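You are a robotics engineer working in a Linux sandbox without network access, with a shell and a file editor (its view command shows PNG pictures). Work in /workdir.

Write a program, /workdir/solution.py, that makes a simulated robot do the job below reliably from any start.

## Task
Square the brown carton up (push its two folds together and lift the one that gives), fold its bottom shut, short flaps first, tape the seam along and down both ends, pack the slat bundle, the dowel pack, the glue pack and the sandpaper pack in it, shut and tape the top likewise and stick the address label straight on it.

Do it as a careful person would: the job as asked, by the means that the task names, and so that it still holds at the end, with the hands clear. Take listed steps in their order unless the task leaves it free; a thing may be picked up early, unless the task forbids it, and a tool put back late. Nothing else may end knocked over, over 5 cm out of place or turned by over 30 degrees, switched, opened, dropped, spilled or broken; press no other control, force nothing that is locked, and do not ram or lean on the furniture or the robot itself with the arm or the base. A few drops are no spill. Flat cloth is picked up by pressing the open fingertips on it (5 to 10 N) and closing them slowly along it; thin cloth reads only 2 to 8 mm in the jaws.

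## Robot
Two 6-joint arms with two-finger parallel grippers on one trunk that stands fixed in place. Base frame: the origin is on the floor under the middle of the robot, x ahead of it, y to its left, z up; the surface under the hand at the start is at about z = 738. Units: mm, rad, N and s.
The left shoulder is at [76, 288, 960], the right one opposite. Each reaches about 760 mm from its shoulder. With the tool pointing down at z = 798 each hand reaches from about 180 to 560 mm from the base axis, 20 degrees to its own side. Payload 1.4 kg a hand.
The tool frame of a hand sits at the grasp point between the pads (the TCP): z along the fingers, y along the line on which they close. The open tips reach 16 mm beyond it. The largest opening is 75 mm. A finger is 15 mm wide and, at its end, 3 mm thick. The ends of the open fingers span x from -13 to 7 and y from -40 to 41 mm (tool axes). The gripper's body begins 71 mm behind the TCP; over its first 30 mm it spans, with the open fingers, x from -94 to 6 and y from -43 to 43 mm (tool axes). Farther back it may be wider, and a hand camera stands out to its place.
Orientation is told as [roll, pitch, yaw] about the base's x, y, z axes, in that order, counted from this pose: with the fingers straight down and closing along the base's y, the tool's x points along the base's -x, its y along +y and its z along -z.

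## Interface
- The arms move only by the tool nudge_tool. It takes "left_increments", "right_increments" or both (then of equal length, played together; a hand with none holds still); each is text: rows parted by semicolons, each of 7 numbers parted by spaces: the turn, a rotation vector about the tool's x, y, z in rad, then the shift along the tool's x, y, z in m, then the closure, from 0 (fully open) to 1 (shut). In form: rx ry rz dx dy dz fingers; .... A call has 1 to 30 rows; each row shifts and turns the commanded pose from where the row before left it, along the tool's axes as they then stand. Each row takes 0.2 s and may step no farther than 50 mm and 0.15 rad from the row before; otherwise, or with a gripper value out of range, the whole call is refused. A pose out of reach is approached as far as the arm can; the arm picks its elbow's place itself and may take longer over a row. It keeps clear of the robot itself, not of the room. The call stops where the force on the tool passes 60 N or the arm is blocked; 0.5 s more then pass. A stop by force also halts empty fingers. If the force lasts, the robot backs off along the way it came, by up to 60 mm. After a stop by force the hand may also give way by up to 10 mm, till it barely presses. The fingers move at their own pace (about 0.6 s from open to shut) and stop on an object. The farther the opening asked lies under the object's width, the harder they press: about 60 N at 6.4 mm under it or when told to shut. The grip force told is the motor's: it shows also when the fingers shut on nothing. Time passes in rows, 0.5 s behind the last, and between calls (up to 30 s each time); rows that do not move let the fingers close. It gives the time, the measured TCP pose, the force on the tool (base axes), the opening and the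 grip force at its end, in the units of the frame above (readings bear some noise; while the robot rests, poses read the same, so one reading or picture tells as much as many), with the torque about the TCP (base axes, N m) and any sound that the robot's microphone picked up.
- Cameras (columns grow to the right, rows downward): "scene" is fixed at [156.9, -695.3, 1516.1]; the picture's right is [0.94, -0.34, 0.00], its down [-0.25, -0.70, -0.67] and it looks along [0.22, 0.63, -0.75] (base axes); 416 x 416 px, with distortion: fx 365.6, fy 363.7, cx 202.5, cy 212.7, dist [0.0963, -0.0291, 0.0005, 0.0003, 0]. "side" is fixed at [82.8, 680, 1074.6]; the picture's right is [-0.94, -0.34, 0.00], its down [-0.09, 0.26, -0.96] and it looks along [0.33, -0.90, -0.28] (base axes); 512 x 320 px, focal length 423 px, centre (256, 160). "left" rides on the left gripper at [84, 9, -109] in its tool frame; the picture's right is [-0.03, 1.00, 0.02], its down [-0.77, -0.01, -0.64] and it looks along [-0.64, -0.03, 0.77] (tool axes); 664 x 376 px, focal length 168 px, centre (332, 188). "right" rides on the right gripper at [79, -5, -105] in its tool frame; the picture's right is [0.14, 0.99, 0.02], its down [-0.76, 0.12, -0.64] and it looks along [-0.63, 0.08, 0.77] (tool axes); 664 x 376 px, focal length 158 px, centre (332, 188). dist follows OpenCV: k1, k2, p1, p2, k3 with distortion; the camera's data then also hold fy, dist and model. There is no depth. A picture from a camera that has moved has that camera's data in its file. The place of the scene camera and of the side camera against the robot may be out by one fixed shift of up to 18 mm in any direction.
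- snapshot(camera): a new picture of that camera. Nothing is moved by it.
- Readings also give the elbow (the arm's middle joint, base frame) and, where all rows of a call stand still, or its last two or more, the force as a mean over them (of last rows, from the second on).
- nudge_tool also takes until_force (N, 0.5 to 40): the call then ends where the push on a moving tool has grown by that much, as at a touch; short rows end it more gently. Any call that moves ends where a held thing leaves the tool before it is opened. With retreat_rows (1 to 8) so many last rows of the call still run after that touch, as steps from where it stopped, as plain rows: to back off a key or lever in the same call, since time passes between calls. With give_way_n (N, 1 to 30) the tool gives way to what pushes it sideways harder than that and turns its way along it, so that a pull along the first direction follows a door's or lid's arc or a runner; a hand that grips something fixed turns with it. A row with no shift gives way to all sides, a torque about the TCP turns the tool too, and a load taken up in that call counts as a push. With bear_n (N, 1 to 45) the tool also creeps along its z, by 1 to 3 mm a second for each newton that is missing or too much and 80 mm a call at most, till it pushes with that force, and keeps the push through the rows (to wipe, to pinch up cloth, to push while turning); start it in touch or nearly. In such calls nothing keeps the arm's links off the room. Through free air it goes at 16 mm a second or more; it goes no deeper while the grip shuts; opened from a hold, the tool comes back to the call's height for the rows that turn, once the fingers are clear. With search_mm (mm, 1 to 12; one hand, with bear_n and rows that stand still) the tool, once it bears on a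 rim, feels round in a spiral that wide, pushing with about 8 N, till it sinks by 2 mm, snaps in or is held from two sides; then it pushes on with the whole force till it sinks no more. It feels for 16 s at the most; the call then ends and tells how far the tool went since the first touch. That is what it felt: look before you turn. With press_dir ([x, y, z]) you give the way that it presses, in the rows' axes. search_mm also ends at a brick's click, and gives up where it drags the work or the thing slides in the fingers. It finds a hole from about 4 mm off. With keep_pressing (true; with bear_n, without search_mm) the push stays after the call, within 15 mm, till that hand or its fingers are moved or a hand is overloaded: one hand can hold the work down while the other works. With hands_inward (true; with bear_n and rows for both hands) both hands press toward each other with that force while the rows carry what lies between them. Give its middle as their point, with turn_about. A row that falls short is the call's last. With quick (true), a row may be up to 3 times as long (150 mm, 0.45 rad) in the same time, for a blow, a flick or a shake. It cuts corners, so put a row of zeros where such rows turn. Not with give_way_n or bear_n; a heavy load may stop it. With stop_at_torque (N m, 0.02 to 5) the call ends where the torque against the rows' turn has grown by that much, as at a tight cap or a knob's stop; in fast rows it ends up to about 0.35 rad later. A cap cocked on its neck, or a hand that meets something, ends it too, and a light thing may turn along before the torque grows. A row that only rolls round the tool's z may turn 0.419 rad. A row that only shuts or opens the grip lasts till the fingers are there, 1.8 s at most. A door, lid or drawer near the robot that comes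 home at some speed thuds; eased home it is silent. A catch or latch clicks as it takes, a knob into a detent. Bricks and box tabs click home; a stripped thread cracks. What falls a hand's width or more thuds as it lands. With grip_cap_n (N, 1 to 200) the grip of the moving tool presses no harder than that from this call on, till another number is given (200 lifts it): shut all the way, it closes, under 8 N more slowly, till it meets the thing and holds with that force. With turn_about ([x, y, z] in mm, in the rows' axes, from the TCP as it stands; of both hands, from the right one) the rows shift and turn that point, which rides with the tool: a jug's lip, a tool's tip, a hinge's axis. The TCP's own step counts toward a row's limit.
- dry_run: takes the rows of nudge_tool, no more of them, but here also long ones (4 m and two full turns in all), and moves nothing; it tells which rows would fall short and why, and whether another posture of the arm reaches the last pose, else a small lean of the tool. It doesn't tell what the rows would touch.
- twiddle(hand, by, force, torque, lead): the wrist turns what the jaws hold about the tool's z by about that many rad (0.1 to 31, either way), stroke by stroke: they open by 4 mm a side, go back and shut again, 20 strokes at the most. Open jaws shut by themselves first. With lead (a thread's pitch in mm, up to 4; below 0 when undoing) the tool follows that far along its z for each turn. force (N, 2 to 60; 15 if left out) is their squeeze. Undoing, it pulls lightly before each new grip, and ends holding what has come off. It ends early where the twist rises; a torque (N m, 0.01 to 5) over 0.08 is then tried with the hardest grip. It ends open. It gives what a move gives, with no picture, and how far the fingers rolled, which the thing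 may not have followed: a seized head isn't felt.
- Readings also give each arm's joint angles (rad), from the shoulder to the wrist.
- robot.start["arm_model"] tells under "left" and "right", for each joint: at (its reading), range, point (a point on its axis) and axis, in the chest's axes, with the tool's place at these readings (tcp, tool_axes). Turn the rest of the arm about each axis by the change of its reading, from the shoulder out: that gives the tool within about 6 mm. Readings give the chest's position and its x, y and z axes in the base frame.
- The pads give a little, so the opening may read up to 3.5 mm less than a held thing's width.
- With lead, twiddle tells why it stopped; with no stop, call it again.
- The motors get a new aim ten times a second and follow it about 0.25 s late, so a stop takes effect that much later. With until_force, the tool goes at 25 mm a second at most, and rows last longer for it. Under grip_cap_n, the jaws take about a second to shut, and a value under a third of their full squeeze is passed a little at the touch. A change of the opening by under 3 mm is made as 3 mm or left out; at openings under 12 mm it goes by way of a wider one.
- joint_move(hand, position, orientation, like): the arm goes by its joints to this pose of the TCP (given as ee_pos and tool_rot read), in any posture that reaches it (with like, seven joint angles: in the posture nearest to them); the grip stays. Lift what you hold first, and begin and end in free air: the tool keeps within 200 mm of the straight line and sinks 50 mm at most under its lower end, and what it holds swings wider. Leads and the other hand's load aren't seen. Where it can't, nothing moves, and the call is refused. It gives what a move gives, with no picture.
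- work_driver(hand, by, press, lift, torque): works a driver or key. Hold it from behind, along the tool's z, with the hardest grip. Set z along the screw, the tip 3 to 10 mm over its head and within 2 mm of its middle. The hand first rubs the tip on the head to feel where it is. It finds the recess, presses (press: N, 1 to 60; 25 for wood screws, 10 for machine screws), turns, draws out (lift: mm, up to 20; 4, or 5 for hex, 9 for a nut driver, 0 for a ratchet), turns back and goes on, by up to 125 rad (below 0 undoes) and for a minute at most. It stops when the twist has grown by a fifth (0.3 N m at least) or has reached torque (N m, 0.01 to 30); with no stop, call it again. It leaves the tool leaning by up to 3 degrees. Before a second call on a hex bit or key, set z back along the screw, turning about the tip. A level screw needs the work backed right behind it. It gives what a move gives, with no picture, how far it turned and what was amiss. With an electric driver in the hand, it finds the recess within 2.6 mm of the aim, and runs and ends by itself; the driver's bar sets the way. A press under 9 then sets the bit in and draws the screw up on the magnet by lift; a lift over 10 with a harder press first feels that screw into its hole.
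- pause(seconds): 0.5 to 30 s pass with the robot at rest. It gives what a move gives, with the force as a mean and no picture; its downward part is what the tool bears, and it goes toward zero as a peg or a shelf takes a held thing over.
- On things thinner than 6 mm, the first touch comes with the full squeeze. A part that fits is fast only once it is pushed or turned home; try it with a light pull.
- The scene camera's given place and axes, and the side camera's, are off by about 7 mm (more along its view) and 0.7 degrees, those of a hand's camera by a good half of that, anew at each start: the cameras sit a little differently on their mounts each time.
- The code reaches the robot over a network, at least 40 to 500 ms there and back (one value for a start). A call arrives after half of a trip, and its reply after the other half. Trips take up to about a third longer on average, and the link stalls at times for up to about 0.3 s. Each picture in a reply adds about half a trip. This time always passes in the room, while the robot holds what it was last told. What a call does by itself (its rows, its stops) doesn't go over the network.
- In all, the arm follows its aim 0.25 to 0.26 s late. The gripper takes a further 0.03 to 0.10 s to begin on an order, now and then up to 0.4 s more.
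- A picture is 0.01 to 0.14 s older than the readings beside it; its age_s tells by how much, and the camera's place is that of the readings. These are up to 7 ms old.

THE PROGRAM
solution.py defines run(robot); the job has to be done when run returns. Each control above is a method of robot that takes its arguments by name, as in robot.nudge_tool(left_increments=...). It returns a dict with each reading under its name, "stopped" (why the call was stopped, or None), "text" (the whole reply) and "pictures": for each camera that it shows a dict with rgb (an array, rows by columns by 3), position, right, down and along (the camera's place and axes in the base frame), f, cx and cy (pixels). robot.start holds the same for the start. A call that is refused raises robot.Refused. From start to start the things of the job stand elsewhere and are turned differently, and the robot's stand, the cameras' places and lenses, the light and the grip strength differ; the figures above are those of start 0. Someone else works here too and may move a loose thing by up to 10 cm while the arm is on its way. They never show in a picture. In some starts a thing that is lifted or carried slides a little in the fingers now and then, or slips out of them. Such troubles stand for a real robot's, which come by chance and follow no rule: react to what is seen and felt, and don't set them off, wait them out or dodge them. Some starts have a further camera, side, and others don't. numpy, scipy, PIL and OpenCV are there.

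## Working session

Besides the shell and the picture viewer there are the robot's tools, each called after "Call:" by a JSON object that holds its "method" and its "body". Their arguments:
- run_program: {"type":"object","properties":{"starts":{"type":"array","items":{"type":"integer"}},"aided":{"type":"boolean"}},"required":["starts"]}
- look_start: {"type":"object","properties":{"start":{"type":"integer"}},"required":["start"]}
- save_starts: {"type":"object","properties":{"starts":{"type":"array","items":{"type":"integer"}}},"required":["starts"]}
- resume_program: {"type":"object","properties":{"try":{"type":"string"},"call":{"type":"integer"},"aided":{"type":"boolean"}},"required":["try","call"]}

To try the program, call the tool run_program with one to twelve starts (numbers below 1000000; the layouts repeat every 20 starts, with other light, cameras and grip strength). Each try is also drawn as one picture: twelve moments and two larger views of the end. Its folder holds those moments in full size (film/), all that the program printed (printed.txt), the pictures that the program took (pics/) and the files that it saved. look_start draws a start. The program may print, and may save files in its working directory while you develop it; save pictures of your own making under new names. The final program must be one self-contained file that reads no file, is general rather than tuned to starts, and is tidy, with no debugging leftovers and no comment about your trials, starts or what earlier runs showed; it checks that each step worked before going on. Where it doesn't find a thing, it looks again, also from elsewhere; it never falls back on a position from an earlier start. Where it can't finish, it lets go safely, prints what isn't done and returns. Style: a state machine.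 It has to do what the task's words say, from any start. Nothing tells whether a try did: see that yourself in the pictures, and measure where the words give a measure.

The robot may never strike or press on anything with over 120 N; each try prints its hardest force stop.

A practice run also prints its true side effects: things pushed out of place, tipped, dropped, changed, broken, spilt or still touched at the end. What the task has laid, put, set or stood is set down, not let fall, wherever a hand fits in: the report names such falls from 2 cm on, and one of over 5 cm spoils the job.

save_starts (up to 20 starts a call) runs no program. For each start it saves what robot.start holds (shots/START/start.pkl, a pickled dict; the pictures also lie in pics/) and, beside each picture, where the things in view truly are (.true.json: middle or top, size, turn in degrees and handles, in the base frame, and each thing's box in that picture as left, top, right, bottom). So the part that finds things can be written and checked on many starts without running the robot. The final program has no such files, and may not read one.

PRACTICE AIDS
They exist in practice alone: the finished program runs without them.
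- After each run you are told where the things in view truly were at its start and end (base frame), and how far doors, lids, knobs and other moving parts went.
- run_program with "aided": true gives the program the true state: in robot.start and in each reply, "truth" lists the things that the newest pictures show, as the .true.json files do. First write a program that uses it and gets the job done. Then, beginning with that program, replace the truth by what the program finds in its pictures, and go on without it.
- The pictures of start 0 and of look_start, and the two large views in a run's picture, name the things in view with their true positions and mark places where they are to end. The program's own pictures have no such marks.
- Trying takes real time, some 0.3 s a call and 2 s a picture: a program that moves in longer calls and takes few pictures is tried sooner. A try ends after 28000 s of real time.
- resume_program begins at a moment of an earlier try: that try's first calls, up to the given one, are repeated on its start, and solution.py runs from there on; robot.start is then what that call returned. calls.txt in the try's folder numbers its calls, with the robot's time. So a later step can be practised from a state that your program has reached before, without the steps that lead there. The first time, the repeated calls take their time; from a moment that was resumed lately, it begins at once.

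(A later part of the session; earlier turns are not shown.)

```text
truly, at the start (base frame, mm): brown carton middle [249.0, -142.0, 735.0], turned -121.0 degrees; slat bundle middle [428.0, 175.0, 745.0], turned 142.0 degrees; brown carton inside top [211.0, -120.0, 822.0], turned -121.0 degrees; dowel pack middle [444.0, -17.0, 749.0], turned -74.0 degrees; glue pack middle [581.0, -81.0, 750.0], turned -62.0 degrees; sandpaper pack middle [413.0, -267.0, 745.0], turned -138.0 degrees; address label middle [255.0, -546.0, 809.0], turned -121.0 degrees; brown carton back top flap middle [244.0, -336.0, 745.0], turned to 0.0 degrees (shut 90.0, open 0.0); brown carton back wall middle [163.0, -289.0, 745.0], turned to 178.0 degrees (shut 90.0, open 0.0); brown carton front top flap middle [330.0, -190.0, 735.0], turned to 0.0 degrees (shut 90.0, open 0.0); label feeder middle [277.0, -559.0, 771.0], turned -121.0 degrees; brown carton left top flap middle [345.0, -158.0, 742.0], turned to 0.0 degrees (shut 90.0, open 0.0); brown carton back bottom flap middle [82.0, -241.0, 745.0], turned to 0.0 degrees (shut 90.0, open 0.0); brown carton left wall middle [267.0, -112.0, 742.0], turned to 2.0 degrees (shut 90.0, open 0.0); brown carton front bottom flap middle [168.0, -95.0, 735.0], turned to 0.0 degrees (shut 90.0, open 0.0); carton leaflet middle [605.0, -393.0, 866.0], turned -121.0 degrees
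truly, at the end (base frame, mm): brown carton middle [471.0, -25.0, 786.0], turned -97.0 degrees; slat bundle middle [411.0, -10.0, 753.0], turned -98.0 degrees; brown carton inside top [384.0, -15.0, 741.0], turned -97.0 degrees; dowel pack middle [357.0, 17.0, 776.0], turned 81.0 degrees; glue pack middle [411.0, -42.0, 781.0], turned 82.0 degrees; sandpaper pack middle [342.0, -25.0, 751.0], turned -99.0 degrees; address label middle [343.0, -12.0, 839.0], turned -7.0 degrees; label feeder middle [278.0, -559.0, 771.0], turned -121.0 degrees; carton leaflet middle [608.0, -396.0, 866.0], turned -121.0 degrees; brown carton right wall middle [370.0, -136.0, 786.0], turned to 89.9 degrees (shut 90.0, open 0.0); brown carton right top flap middle [375.0, -93.0, 833.0], turned to 89.9 degrees (shut 90.0, open 0.0); brown carton left wall middle [398.0, 106.0, 786.0], turned to 89.9 degrees (shut 90.0, open 0.0); brown carton left top flap middle [393.0, 63.0, 833.0], turned to 89.9 degrees (shut 90.0, open 0.0); red tape gun middle [43.0, -545.0, 763.0], turned -49.0 degrees
truly, parts that move: brown carton back top flap turns from 90 (shut) to 0 (open) degrees: 0 at the start, -22.2 to 90.3 on the way, 90.1 at the end; brown carton back wall turns from 90 (shut) to 0 (open) degrees: 178 at the start, 45 to 178 on the way, 90.1 at the end; brown carton front top flap turns from 90 (shut) to 0 (open) degrees: 0 at the start, -1.2 to 90.3 on the way, 90.1 at the end; brown carton left top flap turns from 90 (shut) to 0 (open) degrees: 0 at the start, 0 to 99.4 on the way, 89.9 at the end; brown carton back bottom flap turns from 90 (shut) to 0 (open) degrees: 0 at the start, -23.4 to 90.3 on the way, 90 at the end; brown carton left wall turns from 90 (shut) to 0 (open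) degrees: 2 at the start, 2 to 135 on the way, 89.9 at the end; brown carton front bottom flap turns from 90 (shut) to 0 (open) degrees: 0 at the start, -1.7 to 90.4 on the way, 90 at the end; brown carton left bottom flap turns from 90 (shut) to 0 (open) degrees: 0 at the start, -0.1 to 157.4 on the way, 89.7 at the end
survey: the leaflet isn't found
pack: the move ended early: stopped in row 16 (right hand): the held thing left the tool; the commanded pose is now the measured one
fold long: the flap hasn't gone down
fold long: the flap hasn't gone down

start 216: the program ran to its end; ended at 2081 s after 1124 calls; force stops 0; side effects: none; picture: runs/094_start216/film.png
truly, at the start (base frame, mm): brown carton middle [458.0, 64.0, 751.0], turned -84.0 degrees; slat bundle middle [666.0, 217.0, 761.0], turned 110.0 degrees; brown carton inside top [413.0, 60.0, 838.0], turned -84.0 degrees; dowel pack middle [344.0, 250.0, 764.0], turned -29.0 degrees; glue pack middle [313.0, 464.0, 765.0], turned 139.0 degrees; sandpaper pack middle [551.0, 298.0, 761.0], turned 119.0 degrees; address label middle [631.0, -311.0, 824.0], turned -101.0 degrees; brown carton back bottom flap middle [381.0, -114.0, 761.0], turned to 0.0 degrees (shut 90.0, open 0.0); brown carton front bottom flap middle [364.0, 55.0, 751.0], turned to 0.0 degrees (shut 90.0, open 0.0); brown carton left bottom flap middle [365.0, 90.0, 758.0], turned to 0.0 degrees (shut 90.0, open 0.0); brown carton back wall middle [474.0, -105.0, 761.0], turned to 178.0 degrees (shut 90.0, open 0.0); brown carton left wall middle [454.0, 99.0, 758.0], turned to 2.0 degrees (shut 90.0, open 0.0); brown carton back top flap middle [568.0, -96.0, 761.0], turned to 0.0 degrees (shut 90.0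, open 0.0); red tape gun middle [417.0, -335.0, 778.0], turned -16.0 degrees; brown carton front top flap middle [551.0, 73.0, 751.0], turned to 0.0 degrees (shut 90.0, open 0.0); brown carton left top flap middle [544.0, 108.0, 758.0], turned to 0.0 degrees (shut 90.0, open 0.0)
truly, at the end (base frame, mm): brown carton middle [463.0, -3.0, 802.0], turned -73.0 degrees; slat bundle middle [412.0, -20.0, 768.0], turned -75.0 degrees; brown carton inside top [380.0, -29.0, 757.0], turned -73.0 degrees; dowel pack middle [333.0, -22.0, 793.0], turned 103.0 degrees; glue pack middle [408.0, 0.0, 796.0], turned -75.0 degrees; sandpaper pack middle [335.0, -19.0, 767.0], turned -75.0 degrees; address label middle [342.0, -41.0, 854.0], turned 16.0 degrees; red tape gun middle [417.0, -336.0, 778.0], turned -23.0 degrees; brown carton right wall middle [415.0, -145.0, 802.0], turned to 89.9 degrees (shut 90.0, open 0.0); brown carton right top flap middle [403.0, -104.0, 848.0], turned to 89.9 degrees (shut 90.0, open 0.0); brown carton left wall middle [344.0, 88.0, 802.0], turned to 89.9 degrees (shut 90.0, open 0.0); label feeder middle [657.0, -316.0, 787.0], turned -101.0 degrees; brown carton left top flap middle [357.0, 46.0, 848.0], turned to 89.9 degrees (shut 90.0, open 0.0); brown carton back top flap middle [338.0, -42.0, 852.0], turned to 90.2 degrees (shut 90.0, open 0.0)
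truly, parts that move: brown carton back bottom flap turns from 90 (shut) to 0 (open) degrees: 0 at the start, -18.6 to 90.3 on the way, 90 at the end; brown carton front bottom flap turns from 90 (shut) to 0 (open) degrees: 0 at the start, -2.5 to 90.3 on the way, 90 at the end; brown carton left bottom flap turns from 90 (shut) to 0 (open) degrees: 0 at the start, -0.6 to 151.1 on the way, 89.7 at the end; brown carton back wall turns from 90 (shut) to 0 (open) degrees: 178 at the start, 45 to 178 on the way, 90.1 at the end; brown carton left wall turns from 90 (shut) to 0 (open) degrees: 2 at the start, 2 to 135 on the way, 89.9 at the end; brown carton back top flap turns from 90 (shut) to 0 (open) degrees: 0 at the start, -18.8 to 90.3 on the way, 90.2 at the end; brown carton front top flap turns from 90 (shut) to 0 (open) degrees: 0 at the start, -1.2 to 90.3 on the way, 90.2 at the end; brown carton left top flap turns from 90 (shut) to 0 (open) degrees: 0 at the start, 0 to 106.4 on the way, 89.9 at the end
clear space: the move ended early: stopped in row 11 (left hand): the held thing left the tool; the commanded pose is now the measured one
pack: the move ended early: stopped in row 4 (left hand): the held thing left the tool; the commanded pose is now the measured one
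pack: the move ended early: stopped in row 5 (left hand): the held thing left the tool; the commanded pose is now the measured one
tape: the move ended early: stopped in row 19 (right hand): the held thing left the tool; the commanded pose is now the measured one

start 218: the program ran to its end; ended at 842 s after 471 calls; force stops 0; side effects: none; picture: runs/094_start218/film.png
truly, at the start (base frame, mm): brown carton middle [313.0, -82.0, 738.0], turned -69.0 degrees; slat bundle middle [371.0, 151.0, 747.0], turned -11.0 degrees; brown carton inside top [271.0, -98.0, 824.0], turned -69.0 degrees; dowel pack middle [588.0, 211.0, 752.0], turned 19.0 degrees; glue pack middle [579.0, -119.0, 753.0], turned 175.0 degrees; sandpaper pack middle [370.0, 251.0, 748.0], turned -121.0 degrees; address label middle [584.0, -389.0, 811.0], turned -97.0 degrees; brown carton front bottom flap middle [226.0, -116.0, 738.0], turned to 0.0 degrees (shut 90.0, open 0.0); brown carton back bottom flap middle [288.0, -274.0, 747.0], turned to 0.0 degrees (shut 90.0, open 0.0); brown carton back wall middle [375.0, -240.0, 747.0], turned to 178.0 degrees (shut 90.0, open 0.0); brown carton left bottom flap middle [216.0, -82.0, 744.0], turned to 0.0 degrees (shut 90.0, open 0.0); brown carton left wall middle [300.0, -49.0, 744.0], turned to 2.0 degrees (shut 90.0, open 0.0); brown carton right bottom flap middle [304.0, -305.0, 741.0], turned to -0.0 degrees (shut 90.0, open 0.0); brown carton front top flap middle [400.0, -48.0, 738.0], turned to 0.0 degrees (shut 90.0, open 0.0); brown carton back top flap middle [462.0, -206.0, 747.0], turned to 0.0 degrees (shut 90.0, open 0.0); brown carton left top flap middle [384.0, -16.0, 744.0], turned to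 0.0 degrees (shut 90.0, open 0.0)
truly, at the end (base frame, mm): brown carton middle [293.0, -28.0, 872.0], turned -65.0 degrees; slat bundle middle [259.0, 378.0, 747.0], turned 80.0 degrees; brown carton inside top [372.0, 8.0, 917.0], turned -65.0 degrees; dowel pack middle [437.0, 417.0, 752.0], turned 81.0 degrees; glue pack middle [226.0, -639.0, 753.0], turned 101.0 degrees; sandpaper pack middle [359.0, 439.0, 748.0], turned -100.0 degrees; address label middle [584.0, -389.0, 811.0], turned -97.0 degrees; red tape gun middle [329.0, -494.0, 765.0], turned 8.0 degrees; brown carton left bottom flap middle [335.0, 87.0, 949.0], turned to 46.2 degrees (shut 90.0, open 0.0); brown carton left wall middle [323.0, 116.0, 872.0], turned to 87.5 degrees (shut 90.0, open 0.0); brown carton right bottom flap middle [412.0, -77.0, 948.0], turned to 47.7 degrees (shut 90.0, open 0.0); brown carton right wall middle [424.0, -106.0, 872.0], turned to 87.5 degrees (shut 90.0, open 0.0); label feeder middle [609.0, -393.0, 773.0], turned -97.0 degrees; brown carton back bottom flap middle [459.0, 40.0, 966.0], turned to -6.9 degrees (shut 90.0, open 0.0); brown carton front bottom flap middle [292.0, -29.0, 966.0], turned to -1.5 degrees (shut 90.0, open 0.0); brown carton left top flap middle [323.0, 115.0, 782.0], turned to 1.1 degrees (shut 90.0, open 0.0)
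truly, parts that move: brown carton front bottom flap turns from 90 (shut) to 0 (open) degrees: 0 at the start, -6.4 to 4.8 on the way, -1.5 at the end; brown carton back bottom flap turns from 90 (shut) to 0 (open) degrees: 0 at the start, -18.7 to 0.6 on the way, -6.9 at the end; brown carton back wall turns from 90 (shut) to 0 (open) degrees: 178 at the start, 45 to 178 on the way, 92.5 at the end; brown carton left bottom flap turns from 90 (shut) to 0 (open) degrees: 0 at the start, -0.1 to 79.3 on the way, 46.2 at the end; brown carton left wall turns from 90 (shut) to 0 (open) degrees: 2 at the start, 2 to 135 on the way, 87.5 at the end; brown carton right bottom flap turns from 90 (shut) to 0 (open) degrees: -0 at the start, -1.6 to 82 on the way, 47.7 at the end; brown carton front top flap turns from 90 (shut) to 0 (open) degrees: 0 at the start, 0 to 8.5 on the way, 0.2 at the end; brown carton back top flap turns from 90 (shut) to 0 (open) degrees: 0 at the start, 0 to 1.5 on the way, 1.3 at the end
clear space: the glue pack has moved
fold short: the flap hasn't gone down
fold short: the flap hasn't gone down
fold short: the flap hasn't gone down
fold short: the flap hasn't gone down
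fold short: the flap hasn't gone down
fold short: the flap hasn't gone down
Not done: shutting and taping its bottom, packing it, shutting and taping its top, sticking the label on
```

```bash
cd /workdir; ls dev; ls runs | tail -20
```

```text
a.sh
arms.py
bench.py
bench_059.bak
bench_073.bak
bench_083.bak
bench_087.bak
body.py
c.sh
c1.py
c2.py
c3.py
c4.py
cal.pkl
carton.py
carton_087.bak
cb.py
cd.py
clean_082.py
clean_094.py
cmd.py
dbg.py
design.py
e1.py
ed.py
f1.py
f2.py
fake.py
final.sh
find.py
fk.sh
found.pkl
fv.py
g1.py
g2.py
g3.py
g4.py
g5.py
g6.py
gauge.pkl
gun.py
hook.py
job.py
job_059.bak
job_073.bak
job_083.bak
job_087.bak
k1.py
k2.py
kin.py
l1.py
l2.py
l3.py
l4.py
l5.py
l6.py
l7.py
lay.pkl
lay.py
lk.py
lv.py
m.sh
m1.py
m2.py
mk.sh
mkx.sh
o.sh
old
pf.py
pk.py
plan.py
q1.py
q2.py
q3.py
q4.py
q5.py
q6.py
q7.py
q8.py
q9.py
r.sh
rb.py
sets.py
sheet.py
sight.py
sight_060.bak
smoke.py
sq.py
sq2.py
st.py
su.py
sv.py
t1.py
t2.py
t3.py
t4.py
t5.py
things.py
things_073.bak
things_087.bak
top.py
tp.py
tq.py
tv.py
ve.py
viz.py
w1.py
x1.py
x_flip1.py
x_flip2.py
x_pad.py
xlib.py
091_start193
091_start194
091_start195
091_start197
091_start198
091_start199
092_start195
093_start198
094_start200
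094_start201
094_start202
094_start203
094_start205
094_start206
094_start207
094_start209
094_start211
094_start214
094_start216
094_start218
```

```bash
cd /workdir/dev; wc -l *.py | tail -50; sed -n 330,560p job.py
```

```text
    14 l4.py
    12 l5.py
     9 l6.py
    11 l7.py
    23 lay.py
    22 lk.py
     7 lv.py
    12 m1.py
     7 m2.py
    13 pf.py
     7 pk.py
    74 plan.py
     7 q1.py
     8 q2.py
    10 q3.py
     5 q4.py
    14 q5.py
     9 q6.py
    10 q7.py
    15 q8.py
    12 q9.py
    19 rb.py
    26 sets.py
    24 sheet.py
   176 sight.py
    17 smoke.py
    14 sq.py
    22 sq2.py
    10 st.py
    15 su.py
    35 sv.py
     6 t1.py
    28 t2.py
    11 t3.py
    15 t4.py
    23 t5.py
   133 things.py
    20 top.py
    15 tp.py
     9 tq.py
     7 tv.py
    16 ve.py
    33 viz.py
     8 w1.py
    16 x1.py
    33 x_flip1.py
    37 x_flip2.py
    30 x_pad.py
   232 xlib.py
  9010 total

    def stand_up(self):
        """Takes the carton by a long flap and stands it square at its place, with the end in work up."""
        goal, lying = self.places["work"], bool(self.carton.pitch)
        in_place = not lying and apart(self.carton.place(), goal) < 30
        if in_place and (abs(self.carton.shear) < rad(6.5) or self.visits["set square"] >= 8):
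            return self.pack if self.end_in_work() == "top" else self.fold_short
        self.visits["set square"] += in_place
        if not lying and min(self.carton.flap1, self.carton.flap3) > rad(42):
            self.slide_carton(goal)
            return self.stand_up
        tries, jaws, rise = [], 60 if lying else 40, 0 if in_place else 12
        for share in (1.0, 0.7, 0.4):
            for side in LONG[:1] if lying else LONG:
                place = blend(self.carton.place() @ placed(0, -50 * self.carton.pitch, 0), goal, share)
                place[0, 3] = max(place[0, 3], 340 * lying)
                held, opposite = ((inverse(place) @ self.carton.hinge(s))[0, 3] * (not lying) for s in (side, 4 - side))
                place = place @ placed(np.clip(opposite, -18, 18) * in_place, 0, 0)
                stages, flaps = self.carton_way(side, place, rise, 6)
                options = Options(self.pinch_way(flaps, FLAP_GRIPS[side][:, None]), [jaws] * 2 + [4] * 5 + [30] * 2, touching=0)
                scenes = [self.around() + [(T, half + 8) for T, half in stage.boxes([side])] for stage in stages[:1] + stages + stages[-1:]]
                tries += [(rate(h, options, scenes).max(), abs(held) > abs(opposite), h, side, place, options, scenes) for h in HANDS]
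            score, _, hand, side, place, options, scenes = max(tries, key=lambda t: t[0] + 12 * (t[0] >= 15 and t[1] and in_place))
            if score >= 15:
                break
        if lying and score < 12 and apart(self.carton.place(), self.places["facing"]) > 20:
            self.slide_carton(self.places["facing"])
            return self.stand_up
        options = options._replace(liking=-np.abs(FLAP_GRIPS[side][:, 1, 3]) / 12)
        grip = FLAP_GRIPS[side][self.plan({hand: options}, scenes, "move the carton")[hand]]
        way = lambda: self.pinch_way(self.carton_way(side, place, rise, 16)[1], grip)
        path = self.pinch(hand, way, jaws)
        self.arms.move({hand: path[2:-1]}, step=14)
        self.carton = self.carton.moved(place)._replace(pitch=0.0, shear=self.carton.shear / 3)
        self.release(hand)
        self.inspect()
        return self.stand_up

    def carton_way(self, side, place, rise, count):
        """The carton on its way to stand at a place, and the poses of the flap that it is taken by.

        The foot of a lying carton can be dragged but not pushed, so it is brought home before the carton tips over it.
        A standing one is dragged, or carried just clear of the table with the flap bent back so far that its crease bears the weight."""
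        carton, stages, flaps = self.carton, [], []
        first, last = carton.place() @ carton.foot(), place @ carton._replace(pitch=0.0, shear=0.0).foot()
        for s in np.linspace(0, 1, count):
            if carton.pitch:
                share, bend, lift = min(s / 0.65, 1), -28 * (1 - s) ** 0.7, 5 * math.sin(math.pi * s)
            else:
                share, bend, lift = (np.interp(s, (0, 0.2, 0.8, 1), values) for values in ((0, 0, 1, 1), (0, -rise, -rise, 0), (0, rise, rise, 0)))
            stage = carton._replace(pitch=carton.pitch * (1 - s), shear=carton.shear * (1 - share))
            stages.append(stage.moved(blend(first, last, share) @ inverse(stage.foot())).off_the_trunk())
            flaps.append(shifted(stages[-1].hinge(side, carton.angle(side) + rad(bend)), lift * EZ))
        edge = (0, 0, FLAP - 10)
        at_rest = shifted(flaps[0], apply(carton.hinge(side, carton.angle(side)), edge) - apply(flaps[0], edge))
        return stages[:1] + stages, np.array([at_rest] + flaps)

    @staticmethod
    def pinch_way(flaps, grips):
        """The hand's poses while it holds a flap, with its approach before them and its retreat after."""
        poses = flaps @ grips
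        return np.concatenate([drawn_back(poses[..., :1, :, :]), poses, drawn_back(poses[..., -1:, :, :])], -3)

    def pinch(self, hand, way, opening):
        """Takes hold of a flap at the start of a way, which is worked out anew after a last look."""
        self.arms.grip(hand, opening)
        self.go({hand: way()[0]})
        self.glance()
        path = way()
        self.arms.move({hand: path[:2]}, step=12)
        self.arms.grip(hand, 0)
        if not 1.2 < self.arms.width(hand) < 9:
            raise Trouble("the flap isn't between the fingers")
        return path

    def release(self, hand):
        self.arms.grip(hand, 30)
        self.arms.move({hand: drawn_back(self.arms.aimed[hand])})

    # ------------------------------------------------------------ folding
    def fold_short(self):
        """Over-folds the short flaps as far as there is room in the carton, so that they stay down."""
        carton = self.carton
        least = math.degrees(min(carton.flap0, carton.flap2))
        if least > (48 if self.packed else 78) or max(carton.flap1, carton.flap3) > rad(20):
            return self.fold_long
        if least > 48:
            self.overfold(152 - 5 * int(self.setbacks["fold_short"]))
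        else:
            self.fold_one(END, 102)
        self.inspect()
        return self.stand_up

    def fold_long(self):
        if min(self.carton.flap1, self.carton.flap3) > rad(42):
            return self.ready_gun
        self.fold_one(BROAD, 92)
        self.inspect()
        return self.fold_long if apart(self.carton.place(), self.places["work"]) < 45 else self.stand_up

    def fold_one(self, sides, deepest):
        """Breaks the crease of one of two opposite flaps. Once both are broken, pushes the higher one down."""
        stiff = sorted(side for side in sides.values() if self.carton.angle(side) < rad(14) and self.visits[self.end_in_work(), side] < 2)
        if not (stiff and self.crease(stiff)):
            self.push_flap(sides, min(HANDS, key=lambda h: self.carton.angle(sides[h])), deepest)

    def flap_point(self, side, step):
        return apply(self.carton.hinge(side, rad(step[0])), (5 + step[2], 0, step[1]))

    def approach_flaps(self, sides, strokes):
        """Takes the fingertips to the start of a stroke each, on opposite sides. Gives a hand's poses from one step to another."""
        stages = [self.carton] * len(BACKING)
        for h, side in sides.items():
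            stages = [stage.folded([side], max(rad(step[0]), stage.angle(side))) for stage, step in zip(stages, strokes[h])]
        options = {h: Options(tips_at([self.flap_point(sides[h], step) for step in strokes[h]], TURNS)) for h in HANDS}
        scenes = [self.around() + stage.boxes(berth=12 * (sides is END)) for stage in stages]
        if choose(options, scenes)[0] < 14:
            scenes = [self.around() + stage.boxes() for stage in stages]
        turns = {h: TURNS[way] for h, way in self.plan(options, scenes, "fold the flaps").items()}
        for hand in HANDS:
            self.arms.grip(hand, 0)

        def poses(h, first, last, count):
            return [self.touching(h, turns[h], self.flap_point(sides[h], step), -step[3] * self.carton.hinge(sides[h], rad(step[0]))[:3, 0])
                    for step in np.linspace(first, last, count + 1)[1:]]

        self.go({h: poses(h, strokes[h][0], strokes[h][0], 1)[0] for h in HANDS})
        self.glance()
        return poses

    def push_flap(self, sides, hand, deepest):
        """Pushes a flap down, square to its face and as hard as it takes, while the other hand backs the carton."""
        arms, backer = self.arms, OTHER[hand]
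        strokes = {hand: stroke(self.carton.angle(sides[hand]), deepest, 60, 0), backer: BACKING}
        poses = self.approach_flaps(sides, strokes)
        arms.move({h: poses(h, *strokes[h][:2], 3) for h in HANDS}, step=12)
        hinge, steps = self.carton.hinge(sides[hand]), {h: strokes[h][1] for h in HANDS}
        angle, force, slid = steps[hand][0], 2.0, np.zeros(3)
        for _ in range(9):
            goal = min(angle + 17, deepest)
            before, steps = steps, {hand: (goal, 62, 0, force), backer: (*BACKING[1][:3], 0.5 + 0.8 * force * max(math.cos(rad(goal)), 0))}
            arms.move({h: shifted(np.array(poses(h, before[h], steps[h], 3)), slid * (h == hand)) for h in HANDS}, step=12)
            slid = hinge[:3, 0] * np.clip((arms.tip(backer) - self.flap_point(sides[backer], BACKING[1])) @ hinge[:3, 0], -25, 0)
            out, _, up = apply(inverse(hinge), arms.tip(hand) - slid)
            angle = math.degrees(math.atan2(-out, up)) + 4
            LOG("     push %.0f F%.1f -> %.0f r%.0f slid %.0f" % (goal, force, angle, math.hypot(out, up), np.linalg.norm(slid)))
            force, on_flap = np.clip(force + 0.8 + (goal - angle) / 7, 1, 12), math.hypot(out, up) > 33
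            if angle > deepest - 6 or not on_flap:
                break
        arms.wait(5)
        arms.move({h: poses(h, steps[h], strokes[h][4], 9) + poses(h, *strokes[h][4:], 2) for h in HANDS}, step=12)
        if not on_flap or angle < deepest - (6 if sides is END else 20):
            raise Trouble("the flap hasn't gone down")
        self.carton = self.carton.folded([sides[hand]], rad(strokes[hand][-1][0]))

    def overfold(self, deepest):
        """Pushes both short flaps far into the carton at once."""
        strokes = {h: stroke(self.carton.angle(END[h]), deepest, 44, 5) for h in HANDS}
        poses = self.approach_flaps(END, strokes)
        for legs, seconds in (((0, 1, 2), 6), ((3, 4), 0.5)):
            self.arms.move({h: [T for k in legs for T in poses(h, *strokes[h][k:k + 2], (3, 3, 13, 9, 2)[k])] for h in HANDS}, step=12)
            self.arms.wait(seconds)
        self.carton = self.carton.folded(SHORT, rad(0.6 * deepest))

    def crease(self, sides):
        """Bends one of these flaps over between the fingers, if there is room. The other hand keeps short flaps that stand up out of its way."""
        arms, carton = self.arms, self.carton
        holding = min(carton.flap0, carton.flap2) < rad(84) and tuple(sides) == LONG
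        lying = frame((0, 0, 0), turn(EY, rad(47)) @ DOWN) @ placed(52, 0, 26)
        holds = np.array([placed(0, aside, -6) @ about(2, rad(heading + flip)) @ about(0, rad(roll)) @ lying for aside in (0, -25, 25)
                          for heading in (0, -12, 12) for flip in (0, 180) for roll in (0, -15, 15)])
        tries = []
        for last in (75, 60, 48, 40, 33):
            for side, hand in itertools.product(sides, HANDS):
                angles = np.linspace(carton.angle(side), rad(last), 5)
                stages = [carton.folded(SHORT if side in LONG else [], SQUARE).folded([side], angle) for angle in np.r_[angles[0], angles, 0.55 * angles[-1]]]
                scenes = [self.around() + stage.boxes([side]) for stage in stages]
                options = {hand: Options(self.pinch_way(carton.hinge(side, np.r_[angles, 0.55 * angles[-1]]), FLAP_GRIPS[side][:, None])[:, [*range(6), 7]],
                                         [40] * 2 + [4] * 4 + [30], touching=0)}
                if holding:
                    hold_path = [shifted(top_of(carton) @ holds, up * EZ) for up in (0, 0, 0, 0, 130, 130, 130)]
                    options[OTHER[hand]] = Options(np.stack(hold_path, 1), liking=-np.abs(holds[:, 1, :3]) @ (6, 0, 6))
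                    scenes = [self.around() + stage.boxes([side, *SHORT]) for stage in stages]
                tries.append((choose(options, scenes)[0], last, side, hand, options, scenes))
            if max(t[0] for t in tries) >= 14:
                break
        score, last, side, hand, options, scenes = max(tries, key=lambda t: t[0])
        if score < ENOUGH:
            return False
        ways = self.plan(options, scenes, "crease a flap")
        grip, holder = FLAP_GRIPS[side][ways[hand]], OTHER[hand]

        def bend(first, last, force=5.0):
            flaps = self.carton.hinge(side, np.radians(np.linspace(first, last, 2 + int(abs(last - first) / 4))))
            arms.move({hand: [leaning(hand, flap @ grip, -force * EZ, torque=-0.04 * force * flap[:3, 1]) for flap in flaps]})

        if holding:
            arms.grip(holder, 0)
            self.go({holder: options[holder].poses[ways[holder], -1], hand: options[hand].poses[ways[hand], 0]})
        self.pinch(hand, lambda: self.pinch_way(self.carton.hinge(side, vec(self.carton.angle(side))), grip), 40)
        if holding:
            hold = top_of(self.carton) @ holds[ways[holder]]
            arms.move({holder: [shifted(hold, 60 * EZ), leaning(holder, hold, -4 * EZ, (-52, 0, -26))]}, step=12)
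        bend(math.degrees(self.carton.angle(side)), last / 2)
        if holding:
            arms.move({holder: [hold, shifted(hold, 130 * EZ)]}, step=20)
        bend(last / 2, last)
        arms.wait(3)
        bend(last, 0.55 * last, 0)
        self.carton = self.carton.folded([side], rad(0.55 * last)).folded(SHORT if holding else [], rad(86))
        self.visits[self.end_in_work(), side] += 1
        self.release(hand)
        return True

    # ------------------------------------------------------------ taping
    def ready_gun(self):
        """Sets the carton where it can be taped, and turns the gun on the table till the hand can take it the way round that taping needs."""
        off_its_place = apart(self.carton.place(), self.places["work"])
        if off_its_place >= 45:
            return self.stand_up
        if off_its_place > 10 and choose(taping_options(self.carton), self.taping_scenes())[0] < ENOUGH:
            self.slide_carton(self.places["work"])
            return self.fold_long
        gun = self.things["tape gun"]
        self.examine(gun)
        if side_of(gun.pose):
            self.right_gun()
        elif self.ease_of(TAPING_GRIP, gun.pose[None])[0] < 12 or apart(gun.resting(self.floor), SIDES[0]) > 3:
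            spots = self.gun_spots(0, 10)
            self.shift_gun(spots[self.ease_of(TAPING_GRIP, spots) >= 24])
        else:
```

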